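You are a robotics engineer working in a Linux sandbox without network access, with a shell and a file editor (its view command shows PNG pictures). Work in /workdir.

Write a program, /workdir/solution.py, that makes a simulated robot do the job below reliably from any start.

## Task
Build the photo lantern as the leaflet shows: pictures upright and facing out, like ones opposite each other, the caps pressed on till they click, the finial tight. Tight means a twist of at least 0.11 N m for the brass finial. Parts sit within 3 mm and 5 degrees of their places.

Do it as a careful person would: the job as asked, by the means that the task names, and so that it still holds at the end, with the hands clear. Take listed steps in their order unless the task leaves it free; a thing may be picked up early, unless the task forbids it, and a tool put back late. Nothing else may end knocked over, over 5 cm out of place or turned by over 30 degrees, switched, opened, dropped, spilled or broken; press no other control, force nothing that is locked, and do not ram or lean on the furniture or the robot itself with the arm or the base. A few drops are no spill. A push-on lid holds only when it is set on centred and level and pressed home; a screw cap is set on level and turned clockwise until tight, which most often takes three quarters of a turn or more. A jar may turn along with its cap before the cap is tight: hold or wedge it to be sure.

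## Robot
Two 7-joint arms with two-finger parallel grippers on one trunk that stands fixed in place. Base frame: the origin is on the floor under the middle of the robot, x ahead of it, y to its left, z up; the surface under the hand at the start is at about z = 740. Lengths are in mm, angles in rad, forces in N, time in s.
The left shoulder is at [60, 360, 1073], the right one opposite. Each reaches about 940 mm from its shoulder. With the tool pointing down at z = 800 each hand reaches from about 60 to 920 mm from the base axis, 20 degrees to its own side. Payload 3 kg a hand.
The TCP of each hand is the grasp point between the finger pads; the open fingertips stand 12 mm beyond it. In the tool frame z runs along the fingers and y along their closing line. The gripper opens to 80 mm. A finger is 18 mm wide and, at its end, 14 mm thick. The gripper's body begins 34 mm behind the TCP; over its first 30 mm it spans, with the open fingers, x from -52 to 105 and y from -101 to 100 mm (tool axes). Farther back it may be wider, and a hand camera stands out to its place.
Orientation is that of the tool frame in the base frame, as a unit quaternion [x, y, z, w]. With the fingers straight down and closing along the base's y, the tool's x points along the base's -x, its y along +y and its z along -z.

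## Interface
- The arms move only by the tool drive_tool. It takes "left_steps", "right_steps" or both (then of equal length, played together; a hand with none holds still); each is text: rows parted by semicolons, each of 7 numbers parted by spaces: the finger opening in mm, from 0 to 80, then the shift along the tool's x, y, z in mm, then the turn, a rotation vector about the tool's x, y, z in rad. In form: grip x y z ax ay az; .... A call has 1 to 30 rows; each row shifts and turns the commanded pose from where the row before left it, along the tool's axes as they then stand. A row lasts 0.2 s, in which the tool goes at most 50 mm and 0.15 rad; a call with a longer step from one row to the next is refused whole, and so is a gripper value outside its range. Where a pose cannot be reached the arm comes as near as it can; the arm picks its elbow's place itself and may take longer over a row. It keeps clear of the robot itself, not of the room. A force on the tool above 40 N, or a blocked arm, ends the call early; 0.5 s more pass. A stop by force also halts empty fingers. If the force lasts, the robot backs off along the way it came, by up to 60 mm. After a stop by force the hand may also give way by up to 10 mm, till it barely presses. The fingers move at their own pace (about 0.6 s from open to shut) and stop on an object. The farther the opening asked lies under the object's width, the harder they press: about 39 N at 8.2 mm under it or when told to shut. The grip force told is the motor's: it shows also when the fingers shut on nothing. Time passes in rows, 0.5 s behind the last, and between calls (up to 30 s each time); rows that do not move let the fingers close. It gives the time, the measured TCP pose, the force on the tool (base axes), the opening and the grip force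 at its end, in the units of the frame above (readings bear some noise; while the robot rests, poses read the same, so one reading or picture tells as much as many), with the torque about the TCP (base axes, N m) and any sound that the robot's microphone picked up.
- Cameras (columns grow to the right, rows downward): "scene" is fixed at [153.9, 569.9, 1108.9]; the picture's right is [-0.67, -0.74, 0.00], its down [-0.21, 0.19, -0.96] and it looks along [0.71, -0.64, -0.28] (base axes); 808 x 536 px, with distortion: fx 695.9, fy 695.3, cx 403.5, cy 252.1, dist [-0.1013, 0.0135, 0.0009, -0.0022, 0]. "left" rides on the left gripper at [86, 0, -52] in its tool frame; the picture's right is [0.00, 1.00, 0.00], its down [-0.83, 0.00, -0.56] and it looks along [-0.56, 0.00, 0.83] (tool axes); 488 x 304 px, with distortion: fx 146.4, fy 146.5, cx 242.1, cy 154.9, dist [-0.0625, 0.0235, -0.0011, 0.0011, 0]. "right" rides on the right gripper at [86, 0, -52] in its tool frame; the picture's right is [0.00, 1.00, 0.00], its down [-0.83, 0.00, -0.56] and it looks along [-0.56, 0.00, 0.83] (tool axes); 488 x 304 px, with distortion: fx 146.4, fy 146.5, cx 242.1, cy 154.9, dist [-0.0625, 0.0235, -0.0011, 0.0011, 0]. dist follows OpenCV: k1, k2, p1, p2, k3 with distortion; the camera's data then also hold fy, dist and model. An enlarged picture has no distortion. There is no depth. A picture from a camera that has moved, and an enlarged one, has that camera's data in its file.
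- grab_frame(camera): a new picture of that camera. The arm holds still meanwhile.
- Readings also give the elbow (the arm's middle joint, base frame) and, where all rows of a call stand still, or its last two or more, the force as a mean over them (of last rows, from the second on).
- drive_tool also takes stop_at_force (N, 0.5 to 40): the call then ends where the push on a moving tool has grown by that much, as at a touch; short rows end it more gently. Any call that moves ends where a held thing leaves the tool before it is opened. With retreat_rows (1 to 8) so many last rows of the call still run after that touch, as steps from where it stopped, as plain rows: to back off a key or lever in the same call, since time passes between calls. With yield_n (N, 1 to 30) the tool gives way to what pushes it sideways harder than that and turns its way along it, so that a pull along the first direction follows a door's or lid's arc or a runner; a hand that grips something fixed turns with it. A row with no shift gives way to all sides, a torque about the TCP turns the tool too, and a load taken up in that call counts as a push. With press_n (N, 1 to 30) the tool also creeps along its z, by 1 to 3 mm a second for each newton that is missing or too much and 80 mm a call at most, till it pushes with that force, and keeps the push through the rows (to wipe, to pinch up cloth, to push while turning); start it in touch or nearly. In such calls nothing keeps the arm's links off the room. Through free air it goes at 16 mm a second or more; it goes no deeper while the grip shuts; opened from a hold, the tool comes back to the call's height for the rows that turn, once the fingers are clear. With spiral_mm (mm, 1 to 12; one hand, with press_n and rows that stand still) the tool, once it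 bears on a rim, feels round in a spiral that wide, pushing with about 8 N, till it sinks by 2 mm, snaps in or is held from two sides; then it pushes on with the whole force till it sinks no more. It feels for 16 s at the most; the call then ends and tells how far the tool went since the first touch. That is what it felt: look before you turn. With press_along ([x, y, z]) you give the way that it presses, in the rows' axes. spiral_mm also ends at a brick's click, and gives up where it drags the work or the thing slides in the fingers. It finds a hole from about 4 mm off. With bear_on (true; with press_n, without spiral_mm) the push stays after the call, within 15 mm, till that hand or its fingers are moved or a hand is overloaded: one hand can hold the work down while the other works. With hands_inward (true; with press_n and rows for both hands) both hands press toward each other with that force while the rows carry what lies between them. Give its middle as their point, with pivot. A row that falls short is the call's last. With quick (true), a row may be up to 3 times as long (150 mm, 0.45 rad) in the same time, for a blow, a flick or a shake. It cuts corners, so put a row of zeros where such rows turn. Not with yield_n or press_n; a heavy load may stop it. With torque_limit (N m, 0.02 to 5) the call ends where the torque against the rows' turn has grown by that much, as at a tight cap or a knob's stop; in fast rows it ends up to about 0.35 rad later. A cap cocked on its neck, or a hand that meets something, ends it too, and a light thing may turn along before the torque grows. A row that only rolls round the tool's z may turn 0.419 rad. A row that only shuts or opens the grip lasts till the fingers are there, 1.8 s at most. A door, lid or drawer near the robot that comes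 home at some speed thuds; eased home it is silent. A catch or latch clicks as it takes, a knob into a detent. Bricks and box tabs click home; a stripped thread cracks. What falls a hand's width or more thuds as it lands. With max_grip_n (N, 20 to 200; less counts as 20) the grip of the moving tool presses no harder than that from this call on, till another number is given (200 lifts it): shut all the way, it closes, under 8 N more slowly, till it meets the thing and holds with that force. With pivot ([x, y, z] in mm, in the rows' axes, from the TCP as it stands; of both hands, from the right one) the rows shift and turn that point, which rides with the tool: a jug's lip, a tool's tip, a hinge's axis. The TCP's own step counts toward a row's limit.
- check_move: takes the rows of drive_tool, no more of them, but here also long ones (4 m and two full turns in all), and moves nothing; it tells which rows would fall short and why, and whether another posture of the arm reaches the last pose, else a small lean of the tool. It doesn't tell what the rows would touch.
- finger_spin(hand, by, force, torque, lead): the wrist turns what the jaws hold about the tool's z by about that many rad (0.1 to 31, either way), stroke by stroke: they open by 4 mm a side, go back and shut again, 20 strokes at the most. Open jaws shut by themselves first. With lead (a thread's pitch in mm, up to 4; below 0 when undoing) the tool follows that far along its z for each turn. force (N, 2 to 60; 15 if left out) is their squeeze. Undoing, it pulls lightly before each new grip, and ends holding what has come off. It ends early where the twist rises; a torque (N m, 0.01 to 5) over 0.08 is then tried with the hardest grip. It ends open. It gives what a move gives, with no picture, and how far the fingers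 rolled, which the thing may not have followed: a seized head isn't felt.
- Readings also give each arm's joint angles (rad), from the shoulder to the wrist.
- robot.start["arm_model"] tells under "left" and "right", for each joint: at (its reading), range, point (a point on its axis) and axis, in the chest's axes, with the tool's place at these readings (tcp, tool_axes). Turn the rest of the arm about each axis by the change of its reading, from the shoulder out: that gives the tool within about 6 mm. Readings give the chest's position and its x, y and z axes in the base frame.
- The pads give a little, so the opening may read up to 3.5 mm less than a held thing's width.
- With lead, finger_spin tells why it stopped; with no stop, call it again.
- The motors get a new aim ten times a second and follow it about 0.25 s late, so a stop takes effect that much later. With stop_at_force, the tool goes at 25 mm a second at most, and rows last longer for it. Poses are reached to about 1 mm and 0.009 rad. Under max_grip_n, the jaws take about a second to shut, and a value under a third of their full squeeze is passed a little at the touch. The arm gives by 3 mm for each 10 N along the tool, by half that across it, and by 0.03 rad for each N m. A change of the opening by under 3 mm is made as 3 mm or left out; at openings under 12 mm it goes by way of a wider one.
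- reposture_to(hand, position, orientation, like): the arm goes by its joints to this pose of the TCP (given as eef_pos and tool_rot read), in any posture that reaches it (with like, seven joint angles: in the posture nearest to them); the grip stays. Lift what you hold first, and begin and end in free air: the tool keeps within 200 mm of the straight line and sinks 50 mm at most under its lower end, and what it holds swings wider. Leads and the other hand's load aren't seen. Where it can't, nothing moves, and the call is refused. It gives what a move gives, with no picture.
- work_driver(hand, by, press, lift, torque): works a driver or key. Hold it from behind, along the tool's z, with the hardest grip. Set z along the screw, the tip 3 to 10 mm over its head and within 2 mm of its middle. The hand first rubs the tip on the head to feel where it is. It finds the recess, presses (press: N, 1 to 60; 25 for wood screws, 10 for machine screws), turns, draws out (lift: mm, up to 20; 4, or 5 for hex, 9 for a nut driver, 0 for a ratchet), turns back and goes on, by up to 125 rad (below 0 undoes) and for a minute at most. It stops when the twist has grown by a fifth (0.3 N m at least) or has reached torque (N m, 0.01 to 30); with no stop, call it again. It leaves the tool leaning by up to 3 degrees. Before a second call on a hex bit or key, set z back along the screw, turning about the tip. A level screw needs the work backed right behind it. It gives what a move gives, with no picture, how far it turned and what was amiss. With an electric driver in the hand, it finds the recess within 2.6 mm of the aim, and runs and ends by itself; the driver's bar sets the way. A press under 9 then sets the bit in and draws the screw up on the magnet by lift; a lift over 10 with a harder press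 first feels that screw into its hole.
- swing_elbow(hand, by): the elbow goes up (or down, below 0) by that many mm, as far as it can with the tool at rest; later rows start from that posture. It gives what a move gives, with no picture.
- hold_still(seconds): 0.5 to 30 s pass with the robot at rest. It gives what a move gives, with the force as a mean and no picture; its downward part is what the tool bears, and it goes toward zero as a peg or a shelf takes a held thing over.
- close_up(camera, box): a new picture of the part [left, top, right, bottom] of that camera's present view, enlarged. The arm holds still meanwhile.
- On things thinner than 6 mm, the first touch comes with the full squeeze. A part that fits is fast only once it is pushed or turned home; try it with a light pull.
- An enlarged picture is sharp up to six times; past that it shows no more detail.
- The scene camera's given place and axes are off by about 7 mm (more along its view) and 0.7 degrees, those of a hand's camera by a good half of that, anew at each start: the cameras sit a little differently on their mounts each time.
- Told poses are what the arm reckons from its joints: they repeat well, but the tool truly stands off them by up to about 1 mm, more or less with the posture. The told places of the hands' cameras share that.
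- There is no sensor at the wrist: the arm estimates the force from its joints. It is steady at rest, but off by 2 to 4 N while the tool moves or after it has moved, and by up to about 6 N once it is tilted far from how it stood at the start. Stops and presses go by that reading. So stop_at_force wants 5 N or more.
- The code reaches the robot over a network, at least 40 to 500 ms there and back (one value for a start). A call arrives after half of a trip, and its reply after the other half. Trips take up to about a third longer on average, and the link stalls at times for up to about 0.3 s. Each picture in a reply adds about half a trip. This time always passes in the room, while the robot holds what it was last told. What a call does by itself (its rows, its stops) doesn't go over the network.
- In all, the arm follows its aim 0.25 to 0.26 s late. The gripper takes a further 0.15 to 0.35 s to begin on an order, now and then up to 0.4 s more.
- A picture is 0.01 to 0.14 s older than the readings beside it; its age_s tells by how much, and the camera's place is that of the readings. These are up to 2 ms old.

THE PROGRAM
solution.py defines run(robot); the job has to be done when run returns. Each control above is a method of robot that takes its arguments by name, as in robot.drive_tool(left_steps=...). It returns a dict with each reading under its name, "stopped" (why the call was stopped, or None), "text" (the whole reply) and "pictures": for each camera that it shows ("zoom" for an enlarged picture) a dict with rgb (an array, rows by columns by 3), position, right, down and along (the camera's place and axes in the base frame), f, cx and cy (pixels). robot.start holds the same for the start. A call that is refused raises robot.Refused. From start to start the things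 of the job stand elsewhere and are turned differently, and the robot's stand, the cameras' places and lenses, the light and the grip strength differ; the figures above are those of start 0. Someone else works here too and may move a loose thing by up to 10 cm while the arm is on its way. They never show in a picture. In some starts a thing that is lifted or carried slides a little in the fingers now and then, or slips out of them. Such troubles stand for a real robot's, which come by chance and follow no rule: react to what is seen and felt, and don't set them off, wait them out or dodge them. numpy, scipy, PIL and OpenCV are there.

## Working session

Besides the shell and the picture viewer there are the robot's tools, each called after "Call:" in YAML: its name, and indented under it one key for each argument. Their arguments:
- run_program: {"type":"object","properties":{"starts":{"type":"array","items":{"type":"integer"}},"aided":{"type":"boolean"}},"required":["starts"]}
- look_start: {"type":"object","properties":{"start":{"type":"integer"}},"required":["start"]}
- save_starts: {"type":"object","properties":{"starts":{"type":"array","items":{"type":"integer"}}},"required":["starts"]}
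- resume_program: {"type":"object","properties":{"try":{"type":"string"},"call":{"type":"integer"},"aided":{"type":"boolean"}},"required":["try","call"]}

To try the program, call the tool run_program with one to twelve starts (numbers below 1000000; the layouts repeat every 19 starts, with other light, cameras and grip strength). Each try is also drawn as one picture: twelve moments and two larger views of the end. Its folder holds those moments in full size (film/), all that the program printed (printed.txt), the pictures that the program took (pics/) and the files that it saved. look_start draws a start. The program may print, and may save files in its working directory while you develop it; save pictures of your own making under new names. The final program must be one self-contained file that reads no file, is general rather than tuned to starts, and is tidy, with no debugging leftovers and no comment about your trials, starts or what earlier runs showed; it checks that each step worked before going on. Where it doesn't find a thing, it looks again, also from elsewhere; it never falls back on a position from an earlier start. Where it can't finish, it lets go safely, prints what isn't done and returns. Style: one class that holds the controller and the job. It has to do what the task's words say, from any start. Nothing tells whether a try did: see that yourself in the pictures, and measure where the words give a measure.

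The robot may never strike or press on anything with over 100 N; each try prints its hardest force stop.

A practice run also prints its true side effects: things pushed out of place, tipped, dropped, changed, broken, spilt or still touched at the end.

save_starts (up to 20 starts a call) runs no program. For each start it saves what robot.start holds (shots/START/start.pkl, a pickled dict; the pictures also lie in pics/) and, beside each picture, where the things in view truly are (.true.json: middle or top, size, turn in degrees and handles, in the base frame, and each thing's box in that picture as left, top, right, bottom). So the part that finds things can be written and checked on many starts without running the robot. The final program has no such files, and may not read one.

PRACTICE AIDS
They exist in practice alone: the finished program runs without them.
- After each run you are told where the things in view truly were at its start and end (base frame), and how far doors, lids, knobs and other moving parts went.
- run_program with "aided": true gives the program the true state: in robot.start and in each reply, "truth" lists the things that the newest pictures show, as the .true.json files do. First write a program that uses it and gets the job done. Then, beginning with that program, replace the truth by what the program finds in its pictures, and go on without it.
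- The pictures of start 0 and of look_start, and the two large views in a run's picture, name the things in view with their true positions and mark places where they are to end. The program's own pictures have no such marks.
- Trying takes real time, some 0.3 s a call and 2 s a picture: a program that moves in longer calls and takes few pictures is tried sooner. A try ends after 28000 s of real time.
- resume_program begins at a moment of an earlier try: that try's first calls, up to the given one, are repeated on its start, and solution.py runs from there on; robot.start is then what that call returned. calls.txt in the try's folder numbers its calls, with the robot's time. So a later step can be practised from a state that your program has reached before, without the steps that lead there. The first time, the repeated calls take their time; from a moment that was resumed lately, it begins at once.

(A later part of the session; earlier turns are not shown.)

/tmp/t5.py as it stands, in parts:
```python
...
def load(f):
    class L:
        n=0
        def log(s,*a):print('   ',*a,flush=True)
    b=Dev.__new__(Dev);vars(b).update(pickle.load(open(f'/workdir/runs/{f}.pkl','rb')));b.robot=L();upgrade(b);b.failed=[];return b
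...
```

Call:
run_program:
  starts: [198,199,200,201,202,203,204,205,206,207,208,209]

```text
start 198: the program ran to its end; ended at 1298 s after 900 calls; force stops 0; side effects: none; picture: runs/054_start198/film.png
truly, at the start (base frame, mm): lantern base middle [753.0, 25.0, 804.0], turned -61.0 degrees; battery tea light middle [618.0, 186.0, 760.0], turned 171.0 degrees; diffuser tube middle [669.0, 280.0, 775.0], turned 166.0 degrees; top frame middle [685.0, -318.0, 752.0], turned -81.0 degrees; lantern roof middle [778.0, -160.0, 766.0], turned -92.0 degrees; corner post middle [908.0, -116.0, 798.0], turned -93.0 degrees; dog picture pane middle [747.0, 306.0, 791.0], turned -89.0 degrees; corner post middle [905.0, -172.0, 798.0], turned -93.0 degrees; hills picture pane middle [749.0, 194.0, 791.0], turned -89.0 degrees; corner post middle [902.0, -228.0, 798.0], turned -93.0 degrees; dog picture pane middle [839.0, 195.0, 791.0], turned -89.0 degrees; corner post middle [899.0, -284.0, 798.0], turned -93.0 degrees; hills picture pane middle [837.0, 307.0, 791.0], turned -89.0 degrees; push cap middle [615.0, 116.0, 747.0], turned 177.0 degrees; push cap middle [625.0, 45.0, 747.0], turned 152.0 degrees; push cap middle [600.0, -17.0, 747.0], turned -160.0 degrees
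truly, at the end (base frame, mm): lantern base middle [753.0, 25.0, 804.0], turned -60.0 degrees; battery tea light middle [754.0, 25.0, 784.0], turned -174.0 degrees; diffuser tube middle [754.0, 25.0, 799.0], turned 135.0 degrees; top frame middle [753.0, 25.0, 855.0], turned -61.0 degrees; lantern roof middle [753.0, 25.0, 878.0], turned -60.0 degrees; corner post middle [815.0, 9.0, 805.0], turned -60.0 degrees; dog picture pane middle [792.0, 49.0, 807.0], turned 120.0 degrees; corner post middle [692.0, 42.0, 805.0], turned -61.0 degrees; hills picture pane middle [731.0, 65.0, 807.0], turned -151.0 degrees; corner post middle [770.0, 87.0, 805.0], turned -60.0 degrees; dog picture pane middle [714.0, 3.0, 807.0], turned -61.0 degrees; corner post middle [736.0, -36.0, 805.0], turned -60.0 degrees; hills picture pane middle [775.0, -14.0, 807.0], turned 29.0 degrees; push cap middle [770.0, 87.0, 867.0], turned 177.0 degrees; push cap middle [815.0, 8.0, 867.0], turned 166.0 degrees; push cap middle [736.0, -36.0, 867.0], turned -160.0 degrees
Setback: the cap is not where it was.
The lantern is built.

start 199: the program ran to its end; ended at 1433 s after 1049 calls; force stops 0; side effects: none; picture: runs/054_start199/film.png
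truly, at the start (base frame, mm): lantern base middle [714.0, 14.0, 804.0], turned -75.0 degrees; battery tea light middle [700.0, 131.0, 760.0], turned 168.0 degrees; diffuser tube middle [676.0, 290.0, 775.0], turned 159.0 degrees; top frame middle [714.0, -313.0, 752.0], turned -77.0 degrees; lantern roof middle [723.0, -135.0, 766.0], turned -106.0 degrees; corner post middle [860.0, -112.0, 798.0], turned -90.0 degrees; dog picture pane middle [764.0, 341.0, 791.0], turned -93.0 degrees; corner post middle [860.0, -168.0, 798.0], turned -90.0 degrees; hills picture pane middle [757.0, 229.0, 791.0], turned -93.0 degrees; corner post middle [860.0, -224.0, 798.0], turned -90.0 degrees; dog picture pane middle [847.0, 224.0, 791.0], turned -93.0 degrees; corner post middle [860.0, -280.0, 798.0], turned -90.0 degrees; hills picture pane middle [853.0, 336.0, 791.0], turned -93.0 degrees; push cap middle [599.0, 117.0, 747.0], turned 158.0 degrees; push cap middle [594.0, 26.0, 747.0], turned -172.0 degrees; push cap middle [594.0, 80.0, 747.0], turned -168.0 degrees
truly, at the end (base frame, mm): lantern base middle [780.0, 25.0, 804.0], turned -75.0 degrees; battery tea light middle [780.0, 25.0, 784.0], turned -87.0 degrees; diffuser tube middle [780.0, 25.0, 799.0], turned 114.0 degrees; top frame middle [780.0, 25.0, 855.0], turned -76.0 degrees; lantern roof middle [780.0, 25.0, 878.0], turned -77.0 degrees; corner post middle [812.0, 80.0, 805.0], turned -75.0 degrees; dog picture pane middle [824.0, 37.0, 807.0], turned 105.0 degrees; corner post middle [748.0, -30.0, 805.0], turned -76.0 degrees; hills picture pane middle [792.0, -18.0, 807.0], turned 15.0 degrees; corner post middle [835.0, -7.0, 805.0], turned -75.0 degrees; dog picture pane middle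 [737.0, 13.0, 807.0], turned -75.0 degrees; corner post middle [725.0, 56.0, 805.0], turned -75.0 degrees; hills picture pane middle [768.0, 68.0, 807.0], turned -165.0 degrees; push cap middle [812.0, 80.0, 867.0], turned -125.0 degrees; push cap middle [835.0, -7.0, 867.0], turned 144.0 degrees; push cap middle [725.0, 57.0, 867.0], turned -155.0 degrees
Setback: the base is not where it was.
Setback: the light had to be set down.
The lantern is built.

start 200: the program ran to its end; ended at 1138 s after 946 calls; force stops 0; side effects: none; picture: runs/054_start200/film.png
truly, at the start (base frame, mm): lantern base middle [710.0, 25.0, 804.0], turned -75.0 degrees; battery tea light middle [631.0, 158.0, 760.0], turned 150.0 degrees; diffuser tube middle [646.0, 238.0, 775.0], turned 152.0 degrees; top frame middle [664.0, -265.0, 752.0], turned -72.0 degrees; lantern roof middle [707.0, -121.0, 766.0], turned -82.0 degrees; corner post middle [848.0, -136.0, 798.0], turned -97.0 degrees; dog picture pane middle [739.0, 309.0, 791.0], turned -90.0 degrees; corner post middle [841.0, -192.0, 798.0], turned -97.0 degrees; hills picture pane middle [740.0, 197.0, 791.0], turned -90.0 degrees; corner post middle [835.0, -248.0, 798.0], turned -97.0 degrees; dog picture pane middle [830.0, 198.0, 791.0], turned -90.0 degrees; corner post middle [828.0, -303.0, 798.0], turned -97.0 degrees; hills picture pane middle [829.0, 310.0, 791.0], turned -90.0 degrees; push cap middle [588.0, 96.0, 747.0], turned 179.0 degrees; push cap middle [596.0, 64.0, 747.0], turned 163.0 degrees; push cap middle [584.0, -4.0, 747.0], turned -158.0 degrees
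truly, at the end (base frame, mm): lantern base middle [709.0, 23.0, 804.0], turned -76.0 degrees; battery tea light middle [709.0, 23.0, 784.0], turned 134.0 degrees; diffuser tube middle [709.0, 22.0, 799.0], turned 105.0 degrees; top frame middle [709.0, 23.0, 855.0], turned -77.0 degrees; lantern roof middle [709.0, 23.0, 878.0], turned -78.0 degrees; corner post middle [676.0, -31.0, 805.0], turned -77.0 degrees; dog picture pane middle [753.0, 34.0, 807.0], turned 103.0 degrees; corner post middle [763.0, -10.0, 805.0], turned -77.0 degrees; hills picture pane middle [719.0, -21.0, 807.0], turned 13.0 degrees; corner post middle [743.0, 78.0, 805.0], turned -167.0 degrees; dog picture pane middle [666.0, 12.0, 807.0], turned -77.0 degrees; corner post middle [655.0, 57.0, 805.0], turned -77.0 degrees; hills picture pane middle [700.0, 67.0, 807.0], turned -167.0 degrees; push cap middle [742.0, 78.0, 867.0], turned -169.0 degrees; push cap middle [655.0, 56.0, 867.0], turned 88.0 degrees; push cap middle [763.0, -10.0, 867.0], turned 171.0 degrees
Setback: the cap is not where it was.
The lantern is built.

start 201: the program ran to its end; ended at 1349 s after 868 calls; force stops 0; side effects: none; picture: runs/054_start201/film.png
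truly, at the start (base frame, mm): lantern base middle [720.0, 22.0, 804.0], turned -108.0 degrees; battery tea light middle [676.0, 151.0, 760.0], turned -154.0 degrees; diffuser tube middle [615.0, 251.0, 775.0], turned -164.0 degrees; top frame middle [690.0, -321.0, 752.0], turned -62.0 degrees; lantern roof middle [723.0, -132.0, 766.0], turned -85.0 degrees; corner post middle [863.0, -152.0, 798.0], turned -101.0 degrees; dog picture pane middle [764.0, 296.0, 791.0], turned -92.0 degrees; corner post middle [853.0, -207.0, 798.0], turned -101.0 degrees; hills picture pane middle [760.0, 184.0, 791.0], turned -92.0 degrees; corner post middle [842.0, -262.0, 798.0], turned -101.0 degrees; dog picture pane middle [850.0, 181.0, 791.0], turned -92.0 degrees; corner post middle [832.0, -317.0, 798.0], turned -101.0 degrees; hills picture pane middle [854.0, 293.0, 791.0], turned -92.0 degrees; push cap middle [615.0, 79.0, 747.0], turned -174.0 degrees; push cap middle [586.0, 30.0, 747.0], turned 167.0 degrees; push cap middle [599.0, -7.0, 747.0], turned -175.0 degrees
truly, at the end (base frame, mm): lantern base middle [720.0, 22.0, 804.0], turned -108.0 degrees; battery tea light middle [720.0, 22.0, 784.0], turned 127.0 degrees; diffuser tube middle [720.0, 22.0, 799.0], turned 163.0 degrees; top frame middle [720.0, 22.0, 855.0], turned -19.0 degrees; lantern roof middle [720.0, 22.0, 878.0], turned -107.0 degrees; corner post middle [777.0, 50.0, 805.0], turned -109.0 degrees; dog picture pane middle [763.0, 8.0, 807.0], turned 71.0 degrees; corner post middle [663.0, -6.0, 805.0], turned -20.0 degrees; hills picture pane middle [734.0, 64.0, 807.0], turned 161.0 degrees; corner post middle [692.0, 79.0, 805.0], turned -109.0 degrees; dog picture pane middle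 [678.0, 36.0, 807.0], turned -108.0 degrees; corner post middle [749.0, -35.0, 805.0], turned -108.0 degrees; hills picture pane middle [706.0, -21.0, 807.0], turned -18.0 degrees; push cap middle [692.0, 79.0, 867.0], turned 166.0 degrees; push cap middle [663.0, -6.0, 867.0], turned 102.0 degrees; push cap middle [777.0, 50.0, 867.0], turned -178.0 degrees
The lantern is built.

start 202: the program ran to its end; ended at 1070 s after 847 calls; force stops 0; side effects: none; picture: runs/054_start202/film.png
truly, at the start (base frame, mm): lantern base middle [762.0, 5.0, 804.0], turned -74.0 degrees; battery tea light middle [648.0, 155.0, 760.0], turned -162.0 degrees; diffuser tube middle [648.0, 264.0, 775.0], turned 175.0 degrees; top frame middle [692.0, -301.0, 752.0], turned -89.0 degrees; lantern roof middle [741.0, -159.0, 766.0], turned -86.0 degrees; corner post middle [838.0, -150.0, 798.0], turned -93.0 degrees; dog picture pane middle [733.0, 291.0, 791.0], turned -82.0 degrees; corner post middle [836.0, -206.0, 798.0], turned -93.0 degrees; hills picture pane middle [748.0, 180.0, 791.0], turned -82.0 degrees; corner post middle [833.0, -262.0, 798.0], turned -93.0 degrees; dog picture pane middle [837.0, 192.0, 791.0], turned -82.0 degrees; corner post middle [831.0, -318.0, 798.0], turned -93.0 degrees; hills picture pane middle [822.0, 303.0, 791.0], turned -82.0 degrees; push cap middle [581.0, 91.0, 747.0], turned 175.0 degrees; push cap middle [618.0, 72.0, 747.0], turned 161.0 degrees; push cap middle [624.0, -13.0, 747.0], turned -147.0 degrees
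truly, at the end (base frame, mm): lantern base middle [763.0, 5.0, 804.0], turned -74.0 degrees; battery tea light middle [763.0, 5.0, 784.0], turned 95.0 degrees; diffuser tube middle [764.0, 5.0, 799.0], turned 131.0 degrees; top frame middle [762.0, 5.0, 855.0], turned -74.0 degrees; lantern roof middle [762.0, 5.0, 878.0], turned -73.0 degrees; corner post middle [793.0, 61.0, 805.0], turned -74.0 degrees; dog picture pane middle [806.0, 18.0, 807.0], turned 106.0 degrees; corner post middle [732.0, -51.0, 805.0], turned -164.0 degrees; hills picture pane middle [775.0, -39.0, 807.0], turned 16.0 degrees; corner post middle [707.0, 36.0, 805.0], turned 15.0 degrees; dog picture pane middle [719.0, -6.0, 807.0], turned -74.0 degrees; corner post middle [818.0, -26.0, 805.0], turned 17.0 degrees; hills picture pane middle [750.0, 48.0, 807.0], turned -164.0 degrees; push cap middle [707.0, 36.0, 867.0], turned 178.0 degrees; push cap middle [793.0, 61.0, 867.0], turned 161.0 degrees; push cap middle [818.0, -26.0, 867.0], turned -176.0 degrees
The lantern is built.

start 203: the program ran to its end; ended at 1019 s after 861 calls; force stops 0; side effects: none; picture: runs/054_start203/film.png
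truly, at the start (base frame, mm): lantern base middle [708.0, 31.0, 804.0], turned -92.0 degrees; battery tea light middle [609.0, 181.0, 760.0], turned 166.0 degrees; diffuser tube middle [655.0, 266.0, 775.0], turned 161.0 degrees; top frame middle [717.0, -324.0, 752.0], turned -63.0 degrees; lantern roof middle [718.0, -104.0, 766.0], turned -76.0 degrees; corner post middle [846.0, -90.0, 798.0], turned -89.0 degrees; dog picture pane middle [743.0, 301.0, 791.0], turned -88.0 degrees; corner post middle [847.0, -146.0, 798.0], turned -89.0 degrees; hills picture pane middle [746.0, 189.0, 791.0], turned -88.0 degrees; corner post middle [848.0, -202.0, 798.0], turned -89.0 degrees; dog picture pane middle [836.0, 191.0, 791.0], turned -88.0 degrees; corner post middle [848.0, -258.0, 798.0], turned -89.0 degrees; hills picture pane middle [833.0, 303.0, 791.0], turned -88.0 degrees; push cap middle [670.0, 194.0, 747.0], turned 150.0 degrees; push cap middle [597.0, 100.0, 747.0], turned 141.0 degrees; push cap middle [583.0, 33.0, 747.0], turned 167.0 degrees
truly, at the end (base frame, mm): lantern base middle [708.0, 31.0, 804.0], turned -92.0 degrees; battery tea light middle [707.0, 31.0, 784.0], turned 149.0 degrees; diffuser tube middle [708.0, 30.0, 799.0], turned 114.0 degrees; top frame middle [707.0, 30.0, 855.0], turned -2.0 degrees; lantern roof middle [707.0, 30.0, 878.0], turned -90.0 degrees; corner post middle [754.0, 74.0, 805.0], turned -92.0 degrees; dog picture pane middle [752.0, 29.0, 807.0], turned 88.0 degrees; corner post middle [661.0, -12.0, 805.0], turned -3.0 degrees; hills picture pane middle [710.0, 75.0, 807.0], turned 178.0 degrees; corner post middle [664.0, 78.0, 805.0], turned -3.0 degrees; dog picture pane middle [663.0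, 33.0, 807.0], turned -92.0 degrees; corner post middle [751.0, -15.0, 805.0], turned -2.0 degrees; hills picture pane middle [705.0, -14.0, 807.0], turned -2.0 degrees; push cap middle [664.0, 77.0, 867.0], turned 163.0 degrees; push cap middle [751.0, -16.0, 867.0], turned 109.0 degrees; push cap middle [754.0, 74.0, 867.0], turned 97.0 degrees
The lantern is built.

start 204: the program ran to its end; ended at 1176 s after 996 calls; force stops 0; side effects: none; picture: runs/054_start204/film.png
truly, at the start (base frame, mm): lantern base middle [737.0, 7.0, 804.0], turned -88.0 degrees; battery tea light middle [648.0, 144.0, 760.0], turned -170.0 degrees; diffuser tube middle [607.0, 237.0, 775.0], turned -166.0 degrees; top frame middle [725.0, -311.0, 752.0], turned -62.0 degrees; lantern roof middle [777.0, -163.0, 766.0], turned -97.0 degrees; corner post middle [866.0, -10.0, 798.0], turned -83.0 degrees; dog picture pane middle [727.0, 260.0, 791.0], turned -90.0 degrees; corner post middle [873.0, -65.0, 798.0], turned -83.0 degrees; hills picture pane middle [728.0, 148.0, 791.0], turned -90.0 degrees; corner post middle [879.0, -121.0, 798.0], turned -83.0 degrees; dog picture pane middle [818.0, 148.0, 791.0], turned -90.0 degrees; corner post middle [886.0, -177.0, 798.0], turned -83.0 degrees; hills picture pane middle [817.0, 260.0, 791.0], turned -90.0 degrees; push cap middle [574.0, -1.0, 747.0], turned 171.0 degrees; push cap middle [629.0, 36.0, 747.0], turned 161.0 degrees; push cap middle [626.0, 82.0, 747.0], turned -151.0 degrees
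truly, at the end (base frame, mm): lantern base middle [737.0, 7.0, 804.0], turned -88.0 degrees; battery tea light middle [738.0, 6.0, 784.0], turned 117.0 degrees; diffuser tube middle [738.0, 6.0, 799.0], turned -179.0 degrees; top frame middle [737.0, 8.0, 855.0], turned -88.0 degrees; lantern roof middle [737.0, 8.0, 879.0], turned -87.0 degrees; corner post middle [781.0, 53.0, 805.0], turned -89.0 degrees; dog picture pane middle [782.0, 8.0, 807.0], turned 91.0 degrees; corner post middle [691.0, 51.0, 805.0], turned -88.0 degrees; hills picture pane middle [739.0, -38.0, 807.0], turned 1.0 degrees; corner post middle [784.0, -36.0, 805.0], turned 3.0 degrees; dog picture pane middle [693.0, 6.0, 807.0], turned -88.0 degrees; corner post middle [694.0, -39.0, 805.0], turned 2.0 degrees; hills picture pane middle [737.0, 52.0, 807.0], turned -179.0 degrees; push cap middle [783.0, -37.0, 867.0], turned 102.0 degrees; push cap middle [691.0, 51.0, 867.0], turned 118.0 degrees; push cap middle [781.0, 53.0, 867.0], turned -85.0 degrees
Setback: the frame has slipped out.
Setback: the roof has slipped out.
The lantern is built.

start 205: the program ran to its end; ended at 1418 s after 995 calls; force stops 0; side effects: none; picture: runs/054_start205/film.png
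truly, at the start (base frame, mm): lantern base middle [766.0, 2.0, 804.0], turned -86.0 degrees; battery tea light middle [707.0, 170.0, 760.0], turned -144.0 degrees; diffuser tube middle [682.0, 282.0, 775.0], turned 175.0 degrees; top frame middle [676.0, -261.0, 752.0], turned -112.0 degrees; lantern roof middle [740.0, -128.0, 766.0], turned -90.0 degrees; corner post middle [859.0, -155.0, 798.0], turned -99.0 degrees; dog picture pane middle [810.0, 262.0, 791.0], turned -97.0 degrees; corner post middle [851.0, -211.0, 798.0], turned -99.0 degrees; hills picture pane middle [797.0, 151.0, 791.0], turned -97.0 degrees; corner post middle [842.0, -266.0, 798.0], turned -99.0 degrees; dog picture pane middle [887.0, 140.0, 791.0], turned -97.0 degrees; corner post middle [834.0, -321.0, 798.0], turned -99.0 degrees; hills picture pane middle [900.0, 252.0, 791.0], turned -97.0 degrees; push cap middle [701.0, 107.0, 747.0], turned 145.0 degrees; push cap middle [651.0, 82.0, 747.0], turned 164.0 degrees; push cap middle [656.0, -5.0, 747.0], turned 153.0 degrees
truly, at the end (base frame, mm): lantern base middle [766.0, 2.0, 804.0], turned -86.0 degrees; battery tea light middle [766.0, 2.0, 784.0], turned -95.0 degrees; diffuser tube middle [767.0, 2.0, 799.0], turned -136.0 degrees; top frame middle [766.0, 2.0, 855.0], turned -86.0 degrees; lantern roof middle [766.0, 2.0, 878.0], turned -85.0 degrees; corner post middle [808.0, 51.0, 805.0], turned -87.0 degrees; dog picture pane middle [811.0, 6.0, 807.0], turned 94.0 degrees; corner post middle [815.0, -39.0, 805.0], turned -86.0 degrees; hills picture pane middle [770.0, -43.0, 807.0], turned 4.0 degrees; corner post middle [718.0, 44.0, 805.0], turned 4.0 degrees; dog picture pane middle [721.0, -2.0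, 807.0], turned -86.0 degrees; corner post middle [724.0, -46.0, 805.0], turned -85.0 degrees; hills picture pane middle [763.0, 48.0, 807.0], turned -176.0 degrees; push cap middle [808.0, 50.0, 867.0], turned 179.0 degrees; push cap middle [718.0, 44.0, 867.0], turned -172.0 degrees; push cap middle [814.0, -40.0, 867.0], turned 126.0 degrees
Setback: the post has slipped out.
The lantern is built.

start 206: the program ran to its end; ended at 1345 s after 924 calls; force stops 0; side effects: none; picture: runs/054_start206/film.png
truly, at the start (base frame, mm): lantern base middle [759.0, -2.0, 804.0], turned -94.0 degrees; battery tea light middle [626.0, 158.0, 760.0], turned 173.0 degrees; diffuser tube middle [627.0, 291.0, 775.0], turned -168.0 degrees; top frame middle [671.0, -270.0, 752.0], turned -89.0 degrees; lantern roof middle [754.0, -137.0, 766.0], turned -87.0 degrees; corner post middle [884.0, -129.0, 798.0], turned -103.0 degrees; dog picture pane middle [807.0, 310.0, 791.0], turned -119.0 degrees; corner post middle [872.0, -183.0, 798.0], turned -103.0 degrees; hills picture pane middle [752.0, 212.0, 791.0], turned -119.0 degrees; corner post middle [859.0, -238.0, 798.0], turned -103.0 degrees; dog picture pane middle [830.0, 168.0, 791.0], turned -119.0 degrees; corner post middle [846.0, -292.0, 798.0], turned -103.0 degrees; hills picture pane middle [885.0, 266.0, 791.0], turned -119.0 degrees; push cap middle [661.0, 10.0, 747.0], turned 167.0 degrees; push cap middle [603.0, 43.0, 747.0], turned -175.0 degrees; push cap middle [643.0, 89.0, 747.0], turned 168.0 degrees
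truly, at the end (base frame, mm): lantern base middle [759.0, -3.0, 804.0], turned -94.0 degrees; battery tea light middle [759.0, -3.0, 784.0], turned -146.0 degrees; diffuser tube middle [760.0, -3.0, 799.0], turned -127.0 degrees; top frame middle [759.0, -3.0, 855.0], turned -95.0 degrees; lantern roof middle [759.0, -3.0, 878.0], turned -94.0 degrees; corner post middle [808.0, 39.0, 805.0], turned -95.0 degrees; dog picture pane middle [715.0, 0.0, 807.0], turned -94.0 degrees; corner post middle [801.0, -51.0, 805.0], turned -3.0 degrees; hills picture pane middle [757.0, -47.0, 807.0], turned -4.0 degrees; corner post middle [718.0, 45.0, 805.0], turned -4.0 degrees; dog picture pane middle [804.0, -6.0, 807.0], turned 86.0 degrees; corner post middle [711.0, -44.0, 805.0], turned -4.0 degrees; hills picture pane middle [763.0, 42.0, 807.0], turned 176.0 degrees; push cap middle [801.0, -51.0, 867.0], turned -136.0 degrees; push cap middle [711.0, -44.0, 867.0], turned 150.0 degrees; push cap middle [718.0, 46.0, 867.0], turned -166.0 degrees
The lantern is built.

start 207: the program ran to its end; ended at 1306 s after 996 calls; force stops 0; side effects: none; picture: runs/054_start207/film.png
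truly, at the start (base frame, mm): lantern base middle [709.0, 45.0, 804.0], turned -96.0 degrees; battery tea light middle [644.0, 169.0, 760.0], turned 169.0 degrees; diffuser tube middle [666.0, 268.0, 775.0], turned -170.0 degrees; top frame middle [701.0, -263.0, 752.0], turned -86.0 degrees; lantern roof middle [732.0, -120.0, 766.0], turned -91.0 degrees; corner post middle [839.0, -171.0, 798.0], turned -88.0 degrees; dog picture pane middle [782.0, 308.0, 791.0], turned -80.0 degrees; corner post middle [840.0, -227.0, 798.0], turned -88.0 degrees; hills picture pane middle [802.0, 198.0, 791.0], turned -80.0 degrees; corner post middle [842.0, -283.0, 798.0], turned -88.0 degrees; dog picture pane middle [891.0, 214.0, 791.0], turned -80.0 degrees; corner post middle [844.0, -339.0, 798.0], turned -88.0 degrees; hills picture pane middle [871.0, 324.0, 791.0], turned -80.0 degrees; push cap middle [723.0, 148.0, 747.0], turned -162.0 degrees; push cap middle [576.0, 73.0, 747.0], turned -174.0 degrees; push cap middle [610.0, 72.0, 747.0], turned 163.0 degrees
truly, at the end (base frame, mm): lantern base middle [701.0, 33.0, 804.0], turned -94.0 degrees; battery tea light middle [702.0, 33.0, 784.0], turned 135.0 degrees; diffuser tube middle [702.0, 33.0, 799.0], turned 171.0 degrees; top frame middle [701.0, 33.0, 855.0], turned -95.0 degrees; lantern roof middle [701.0, 33.0, 878.0], turned -96.0 degrees; corner post middle [749.0, 75.0, 805.0], turned -94.0 degrees; dog picture pane middle [746.0, 29.0, 807.0], turned 86.0 degrees; corner post middle [742.0, -15.0, 805.0], turned -3.0 degrees; hills picture pane middle [697.0, -12.0, 807.0], turned -4.0 degrees; corner post middle [659.0, 82.0, 805.0], turned -4.0 degrees; dog picture pane middle [656.0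, 36.0, 807.0], turned -94.0 degrees; corner post middle [653.0, -8.0, 805.0], turned -4.0 degrees; hills picture pane middle [705.0, 78.0, 807.0], turned 176.0 degrees; push cap middle [749.0, 75.0, 867.0], turned -31.0 degrees; push cap middle [659.0, 81.0, 867.0], turned 110.0 degrees; push cap middle [742.0, -15.0, 867.0], turned 173.0 degrees
Setback: the fingers missed the cap.
The lantern is built.

start 208: the program ran to its end; ended at 913 s after 562 calls; force stops 0; side effects: none; picture: runs/054_start208/film.png
truly, at the start (base frame, mm): lantern base middle [731.0, 38.0, 804.0], turned -87.0 degrees; battery tea light middle [635.0, 167.0, 760.0], turned -175.0 degrees; diffuser tube middle [635.0, 256.0, 775.0], turned -168.0 degrees; top frame middle [770.0, -305.0, 752.0], turned -97.0 degrees; lantern roof middle [760.0, -102.0, 766.0], turned -97.0 degrees; corner post middle [882.0, -37.0, 798.0], turned -86.0 degrees; dog picture pane middle [761.0, 327.0, 791.0], turned -103.0 degrees; corner post middle [886.0, -93.0, 798.0], turned -86.0 degrees; hills picture pane middle [735.0, 218.0, 791.0], turned -103.0 degrees; corner post middle [890.0, -148.0, 798.0], turned -86.0 degrees; dog picture pane middle [823.0, 197.0, 791.0], turned -103.0 degrees; corner post middle [894.0, -204.0, 798.0], turned -86.0 degrees; hills picture pane middle [849.0, 306.0, 791.0], turned -103.0 degrees; push cap middle [630.0, 112.0, 747.0], turned 175.0 degrees; push cap middle [636.0, 29.0, 747.0], turned -176.0 degrees; push cap middle [630.0, -113.0, 747.0], turned -168.0 degrees
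truly, at the end (base frame, mm): lantern base middle [731.0, 38.0, 804.0], turned -87.0 degrees; battery tea light middle [732.0, 38.0, 784.0], turned 144.0 degrees; diffuser tube middle [732.0, 38.0, 799.0], turned -179.0 degrees; top frame middle [770.0, -305.0, 752.0], turned -97.0 degrees; lantern roof middle [760.0, -102.0, 766.0], turned -97.0 degrees; corner post middle [683.0, 80.0, 805.0], turned -86.0 degrees; dog picture pane middle [761.0, 327.0, 791.0], turned -103.0 degrees; corner post middle [952.0, -140.0, 749.0], turned -156.0 degrees; hills picture pane middle [735.0, 218.0, 791.0], turned -103.0 degrees; corner post middle [779.0, -4.0, 805.0], turned 4.0 degrees; dog picture pane middle [823.0, 197.0, 791.0], turned -103.0 degrees; corner post middle [690.0, -9.0, 805.0], turned 3.0 degrees; hills picture pane middle [849.0, 306.0, 791.0], turned -103.0 degrees; push cap middle [630.0, 112.0, 747.0], turned 175.0 degrees; push cap middle [636.0, 29.0, 747.0], turned -176.0 degrees; push cap middle [630.0, -113.0, 747.0], turned -168.0 degrees
Setback: the post has slipped out.
Setback: the fingers missed the post.
Setback: no grip reaches the post.
Setback: no grip reaches the post.
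Setback: no grip reaches the post.
Setback: no grip reaches the post.
Setback: no grip reaches the post.
Not built in: 1 post, 2 dog, 2 hills, 1 frame, 4 cap, 1 roof, 1 finial.

start 209: the program ran to its end; ended at 1189 s after 888 calls; force stops 0; side effects: none; picture: runs/054_start209/film.png
truly, at the start (base frame, mm): lantern base middle [760.0, 23.0, 804.0], turned -94.0 degrees; battery tea light middle [678.0, 147.0, 760.0], turned -170.0 degrees; diffuser tube middle [638.0, 288.0, 775.0], turned -160.0 degrees; top frame middle [718.0, -317.0, 752.0], turned -74.0 degrees; lantern roof middle [755.0, -146.0, 766.0], turned -112.0 degrees; corner post middle [868.0, -92.0, 798.0], turned -87.0 degrees; dog picture pane middle [747.0, 311.0, 791.0], turned -89.0 degrees; corner post middle [871.0, -148.0, 798.0], turned -87.0 degrees; hills picture pane middle [749.0, 199.0, 791.0], turned -89.0 degrees; corner post middle [873.0, -204.0, 798.0], turned -87.0 degrees; dog picture pane middle [839.0, 200.0, 791.0], turned -89.0 degrees; corner post middle [876.0, -260.0, 798.0], turned -87.0 degrees; hills picture pane middle [837.0, 312.0, 791.0], turned -89.0 degrees; push cap middle [650.0, 65.0, 747.0], turned 170.0 degrees; push cap middle [603.0, 85.0, 747.0], turned 170.0 degrees; push cap middle [641.0, -40.0, 747.0], turned 147.0 degrees
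truly, at the end (base frame, mm): lantern base middle [760.0, 23.0, 804.0], turned -95.0 degrees; battery tea light middle [761.0, 22.0, 784.0], turned 111.0 degrees; diffuser tube middle [761.0, 22.0, 799.0], turned 166.0 degrees; top frame middle [760.0, 23.0, 855.0], turned -94.0 degrees; lantern roof middle [760.0, 23.0, 878.0], turned -93.0 degrees; corner post middle [808.0, 64.0, 805.0], turned -94.0 degrees; dog picture pane middle [805.0, 18.0, 807.0], turned 86.0 degrees; corner post middle [802.0, -26.0, 805.0], turned -4.0 degrees; hills picture pane middle [764.0, 67.0, 807.0], turned 176.0 degrees; corner post middle [719.0, 71.0, 805.0], turned -94.0 degrees; dog picture pane middle [716.0, 26.0, 807.0], turned -95.0 degrees; corner post middle [711.0, -19.0, 805.0], turned -5.0 degrees; hills picture pane middle [758.0, -22.0, 807.0], turned -4.0 degrees; push cap middle [808.0, 64.0, 867.0], turned -179.0 degrees; push cap middle [719.0, 71.0, 867.0], turned 170.0 degrees; push cap middle [801.0, -26.0, 867.0], turned 66.0 degrees
The lantern is built.
```

```bash
cd /workdir && cp solution.py dev/bak8/solution_054.py && ls runs/054_start198/film && python3 - <<'E'
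from PIL import Image
im=Image.open('/workdir/runs/054_start198/film.png');print(im.size)
E
tail -5 runs/054_start198/calls.txt | cut -c1-250
```

```text
00_0s.png
01_49s.png
02_86s.png
03_140s.png
04_216s.png
05_309s.png
06_475s.png
07_618s.png
08_762s.png
09_940s.png
10_1099s.png
11_1298s.png
(1280, 1000)
896 1291.3 s drive_tool
897 1292.7 s drive_tool
898 1295.0 s reposture_to
899 1296.7 s reposture_to
900 1298.1 s reposture_to
```

View /workdir/runs/054_start208/film.png

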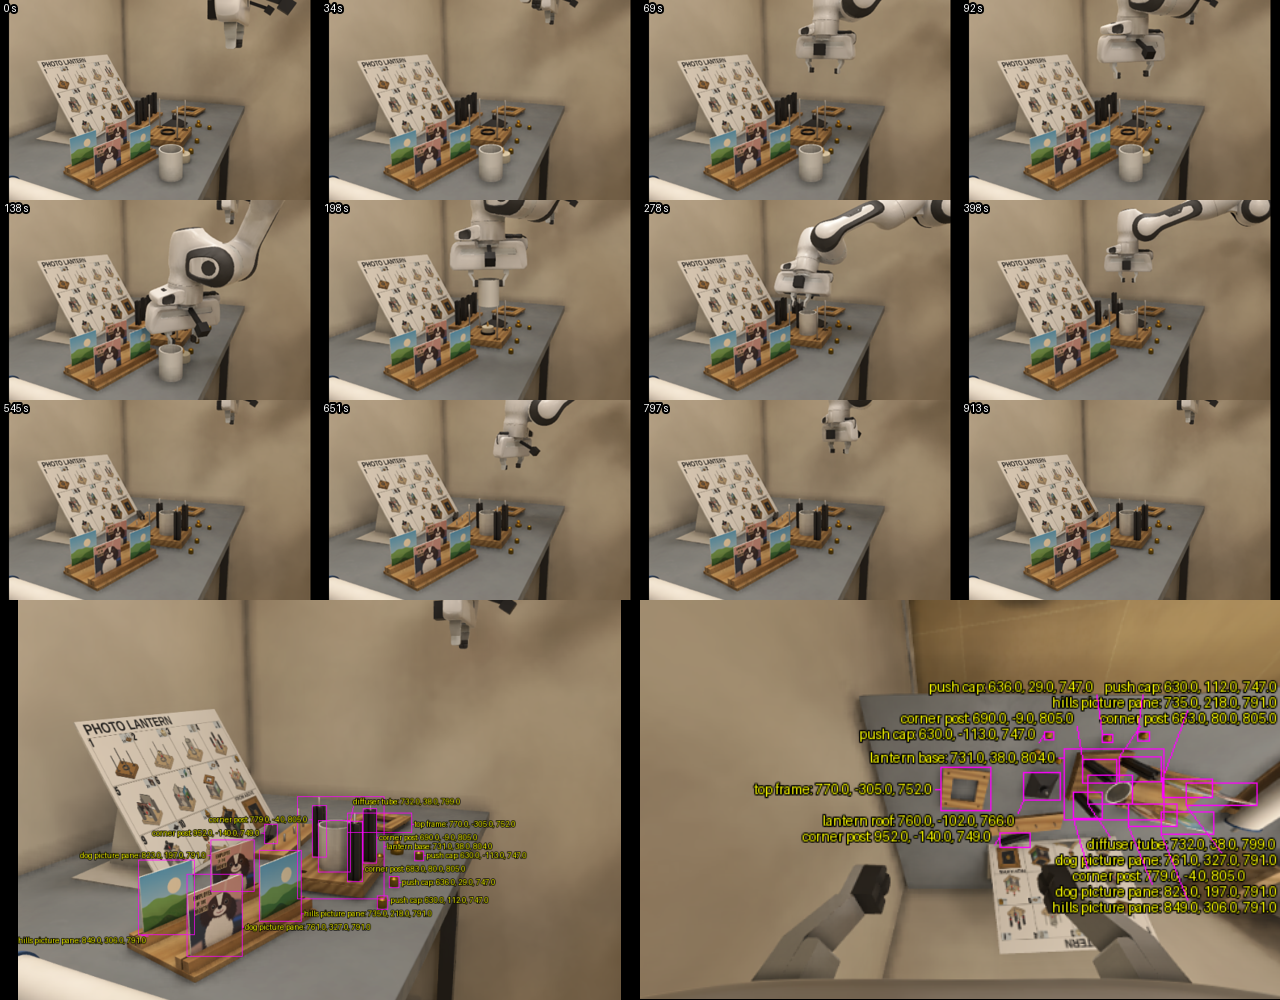

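```bash
cd /workdir && cat > dev/ends.py <<'E'
import sys,glob,cv2,numpy as np
ims=[]
for d in sorted(glob.glob(f'/workdir/runs/{sys.argv[1]}_start*')):
    im=cv2.imread(sorted(glob.glob(d+'/film/*.png'))[-1])
    hsv=cv2.cvtColor(im,cv2.COLOR_BGR2HSV)
    c=im[230:450,330:610];c=cv2.resize(c,(392,308),interpolation=cv2.INTER_CUBIC)
    cv2.putText(c,d.split('start')[-1],(4,18),0,.6,(0,0,255),2);ims.append(c)
while len(ims)%4:ims.append(ims[0]*0)
cv2.imwrite('/tmp/a.png',np.vstack([np.hstack(ims[i:i+4]) for i in range(0,len(ims),4)]))
E
python3 dev/ends.py 054; ls runs/054_start208/pics | grep png | wc -l; ls runs/054_start208/pics | head -6; awk '{print $1,$2,$4}' runs/054_start208/calls.txt | sed -n '190,470p' | awk '{k=$3; if(k!=p){printf "%s@%s:%s ",$1,$2,substr(k,1,4)}; p=k}'
```

```text
273
000_left.json
000_left.png
000_right.json
000_right.png
000_scene.json
000_scene.png
190@261.0:clos 191@263.9:driv 193@265.4:clos 198@269.5:driv 203@279.9:clos 207@284.0:driv 209@286.0:clos 213@290.2:driv 214@291.7:repo 219@297.9:clos 220@300.4:driv 221@300.8:clos 222@302.9:driv 229@315.4:repo 235@325.4:driv 236@327.2:repo 238@329.9:clos 244@335.5:repo 246@339.2:driv 247@340.9:repo 248@341.4:clos 254@351.6:repo 257@355.9:clos 263@361.4:repo 266@366.0:clos 272@371.1:repo 274@373.8:clos 275@375.9:repo 277@378.3:clos 278@380.4:repo 280@382.7:clos 281@398.0:driv 282@399.7:repo 285@404.0:clos 286@406.5:driv 287@406.9:clos 288@409.0:driv 292@417.2:repo 294@419.6:clos 299@424.9:driv 301@426.4:clos 306@430.5:driv 311@440.8:clos 315@444.8:driv 317@447.1:clos 321@451.1:driv 322@452.7:repo 325@457.8:clos 326@461.1:driv 327@461.4:clos 328@463.6:driv 332@471.3:repo 334@473.2:clos 339@478.6:driv 341@480.0:clos 346@484.1:driv 351@494.3:clos 355@498.3:driv 357@500.6:clos 361@505.2:driv 362@507.0:repo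 364@509.3:clos 365@515.0:driv 366@515.3:clos 367@517.2:driv 372@527.8:repo 377@536.9:clos 383@541.6:repo 385@545.4:driv 386@547.1:repo 387@547.5:clos 393@557.1:repo 395@559.8:clos 396@561.9:repo 398@564.2:clos 399@566.4:repo 401@568.7:clos 402@585.8:driv 403@587.2:repo 408@598.7:driv 414@614.2:repo 424@629.0:clos 430@634.5:repo 432@638.1:driv 433@640.0:repo 434@640.4:clos 440@650.8:repo 442@653.6:clos 443@655.7:repo 445@658.0:clos 446@660.1:repo 448@662.6:clos 449@681.4:repo 453@688.2:clos 459@693.7:repo 462@697.5:clos 468@707.0:repo 470@709.7:clos 
```

View /tmp/a.png

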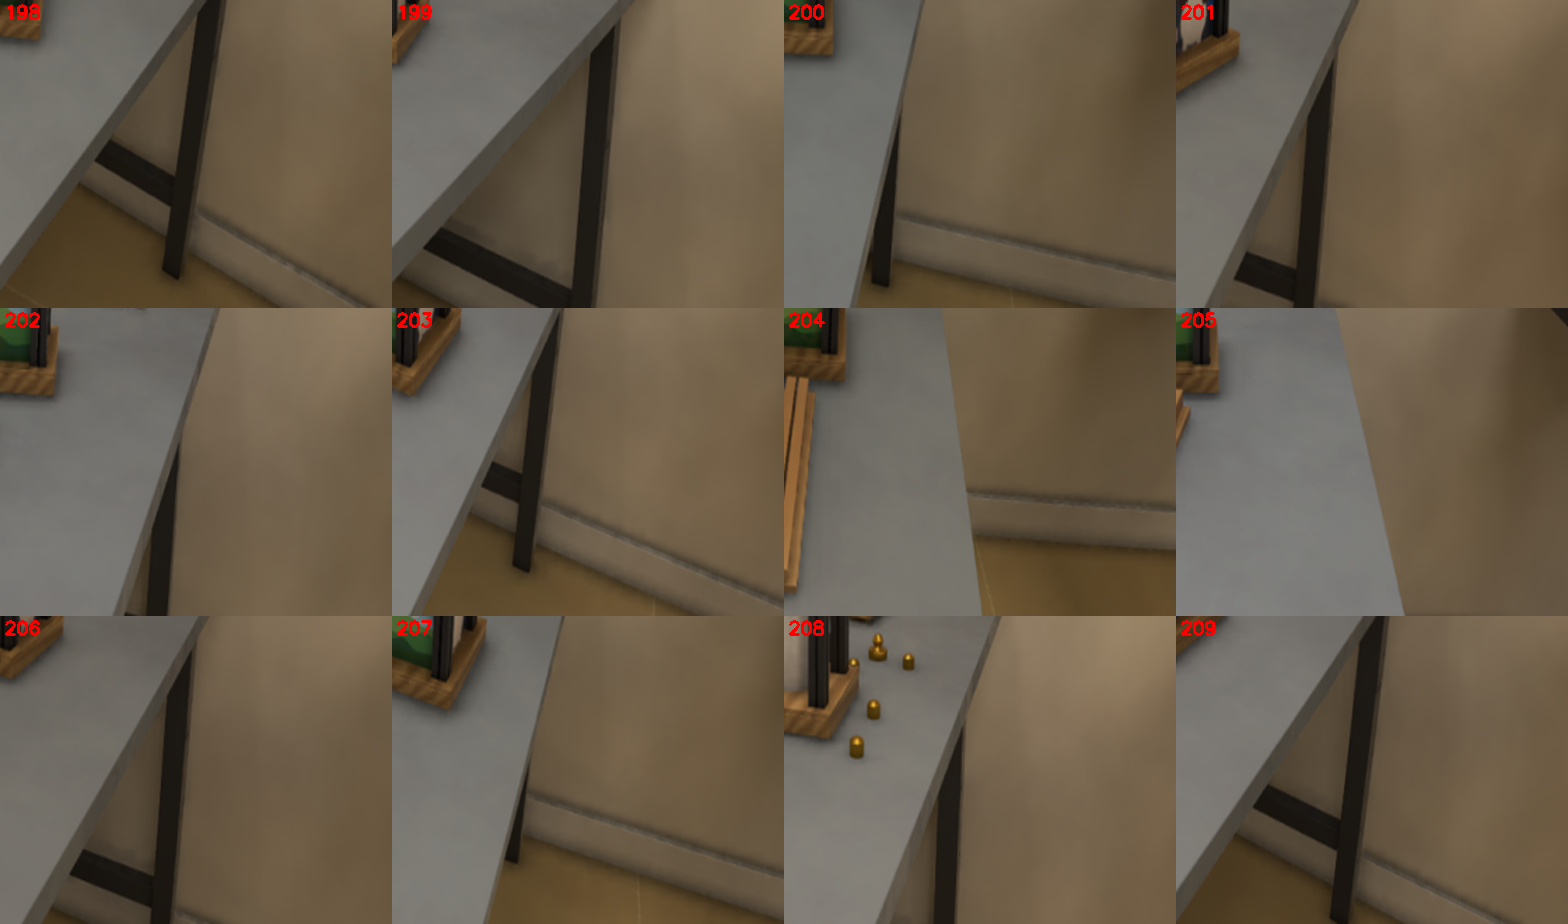

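```bash
cd /workdir && sed -i 's/im\[230:450,330:610\]/im[130:306,200:424]/' dev/ends.py && python3 dev/ends.py 054; ls runs/054_start208/pics | grep png | sed -n '150,215p' | tr '\n' ' '
```

```text
343_zoom.png 344_zoom.png 345_zoom.png 346_zoom.png 352_zoom.png 353_zoom.png 355_zoom.png 356_zoom.png 359_zoom.png 360_zoom.png 361_zoom.png 362_zoom.png 367_zoom.png 369_zoom.png 377_zoom.png 378_zoom.png 379_zoom.png 380_zoom.png 381_zoom.png 384_zoom.png 385_zoom.png 386_zoom.png 387_zoom.png 388_zoom.png 395_zoom.png 396_zoom.png 397_zoom.png 398_zoom.png 401_zoom.png 402_zoom.png 403_zoom.png 404_zoom.png 408_zoom.png 410_zoom.png 422_zoom.png 423_zoom.png 424_zoom.png 425_zoom.png 426_zoom.png 427_zoom.png 433_zoom.png 434_zoom.png 435_zoom.png 436_zoom.png 437_zoom.png 438_zoom.png 441_zoom.png 444_zoom.png 447_zoom.png 472_zoom.png 473_zoom.png 474_zoom.png 475_zoom.png 476_zoom.png 477_zoom.png 482_zoom.png 483_zoom.png 484_zoom.png 485_zoom.png 486_zoom.png 487_zoom.png 491_zoom.png 494_zoom.png 497_zoom.png 503_zoom.png 504_zoom.png 
```

View /tmp/a.png

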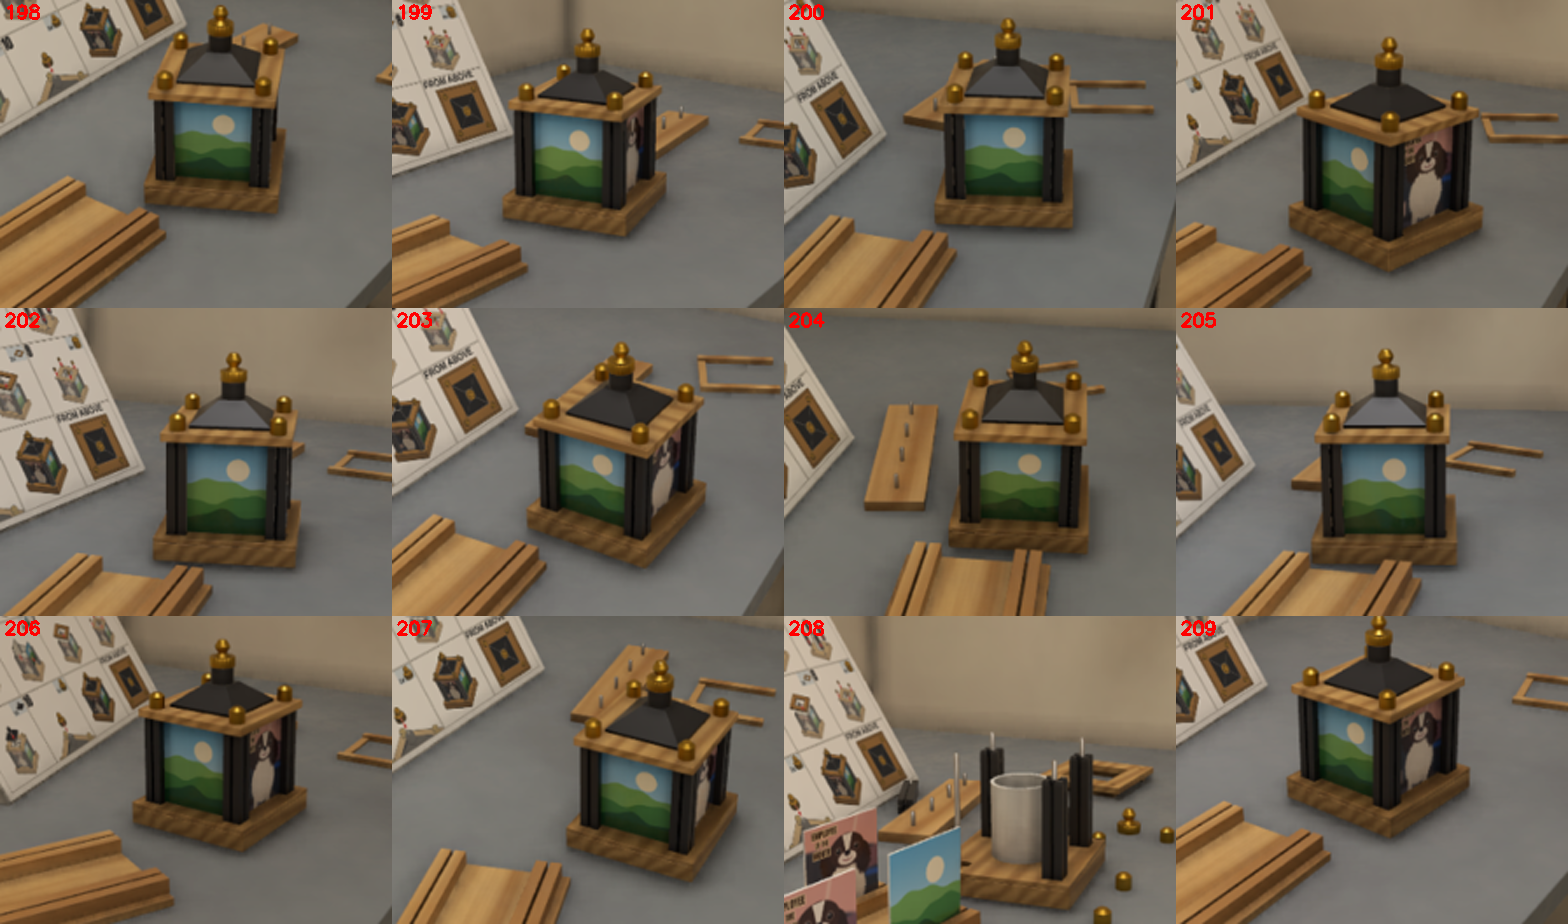

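```bash
cd /workdir && python3 - <<'E'
import cv2,numpy as np,json,glob
d='runs/054_start208/pics/'
fs=sorted(glob.glob(d+'*_zoom.png'));ns=[int(f.split('/')[-1][:3]) for f in fs]
print([n for n in ns if 200<n<300])
sel=[n for n in ns if 262<n<290][-9:][:6]+[401,402,403,404,408,410]
ims=[]
for n in sel:
    im=cv2.resize(cv2.imread(d+f'{n:03d}_zoom.png'),(392,246));j=json.load(open(d+f'{n:03d}_zoom.json'))
    cv2.putText(im,f"{n} {np.round(j['position']).astype(int)}",(4,16),0,.5,(0,0,255),1);ims.append(im)
cv2.imwrite('/tmp/a.png',np.vstack([np.hstack(ims[i:i+4]) for i in range(0,12,4)]))
E
```

```text
[208, 210, 218, 219, 220, 221, 222, 226, 227, 228, 229, 230, 237, 238, 239, 240, 243, 244, 245, 246, 254, 256, 275, 276, 277, 278, 279, 280, 285, 286, 287, 288, 289, 290, 295, 296, 297, 298, 299]
```

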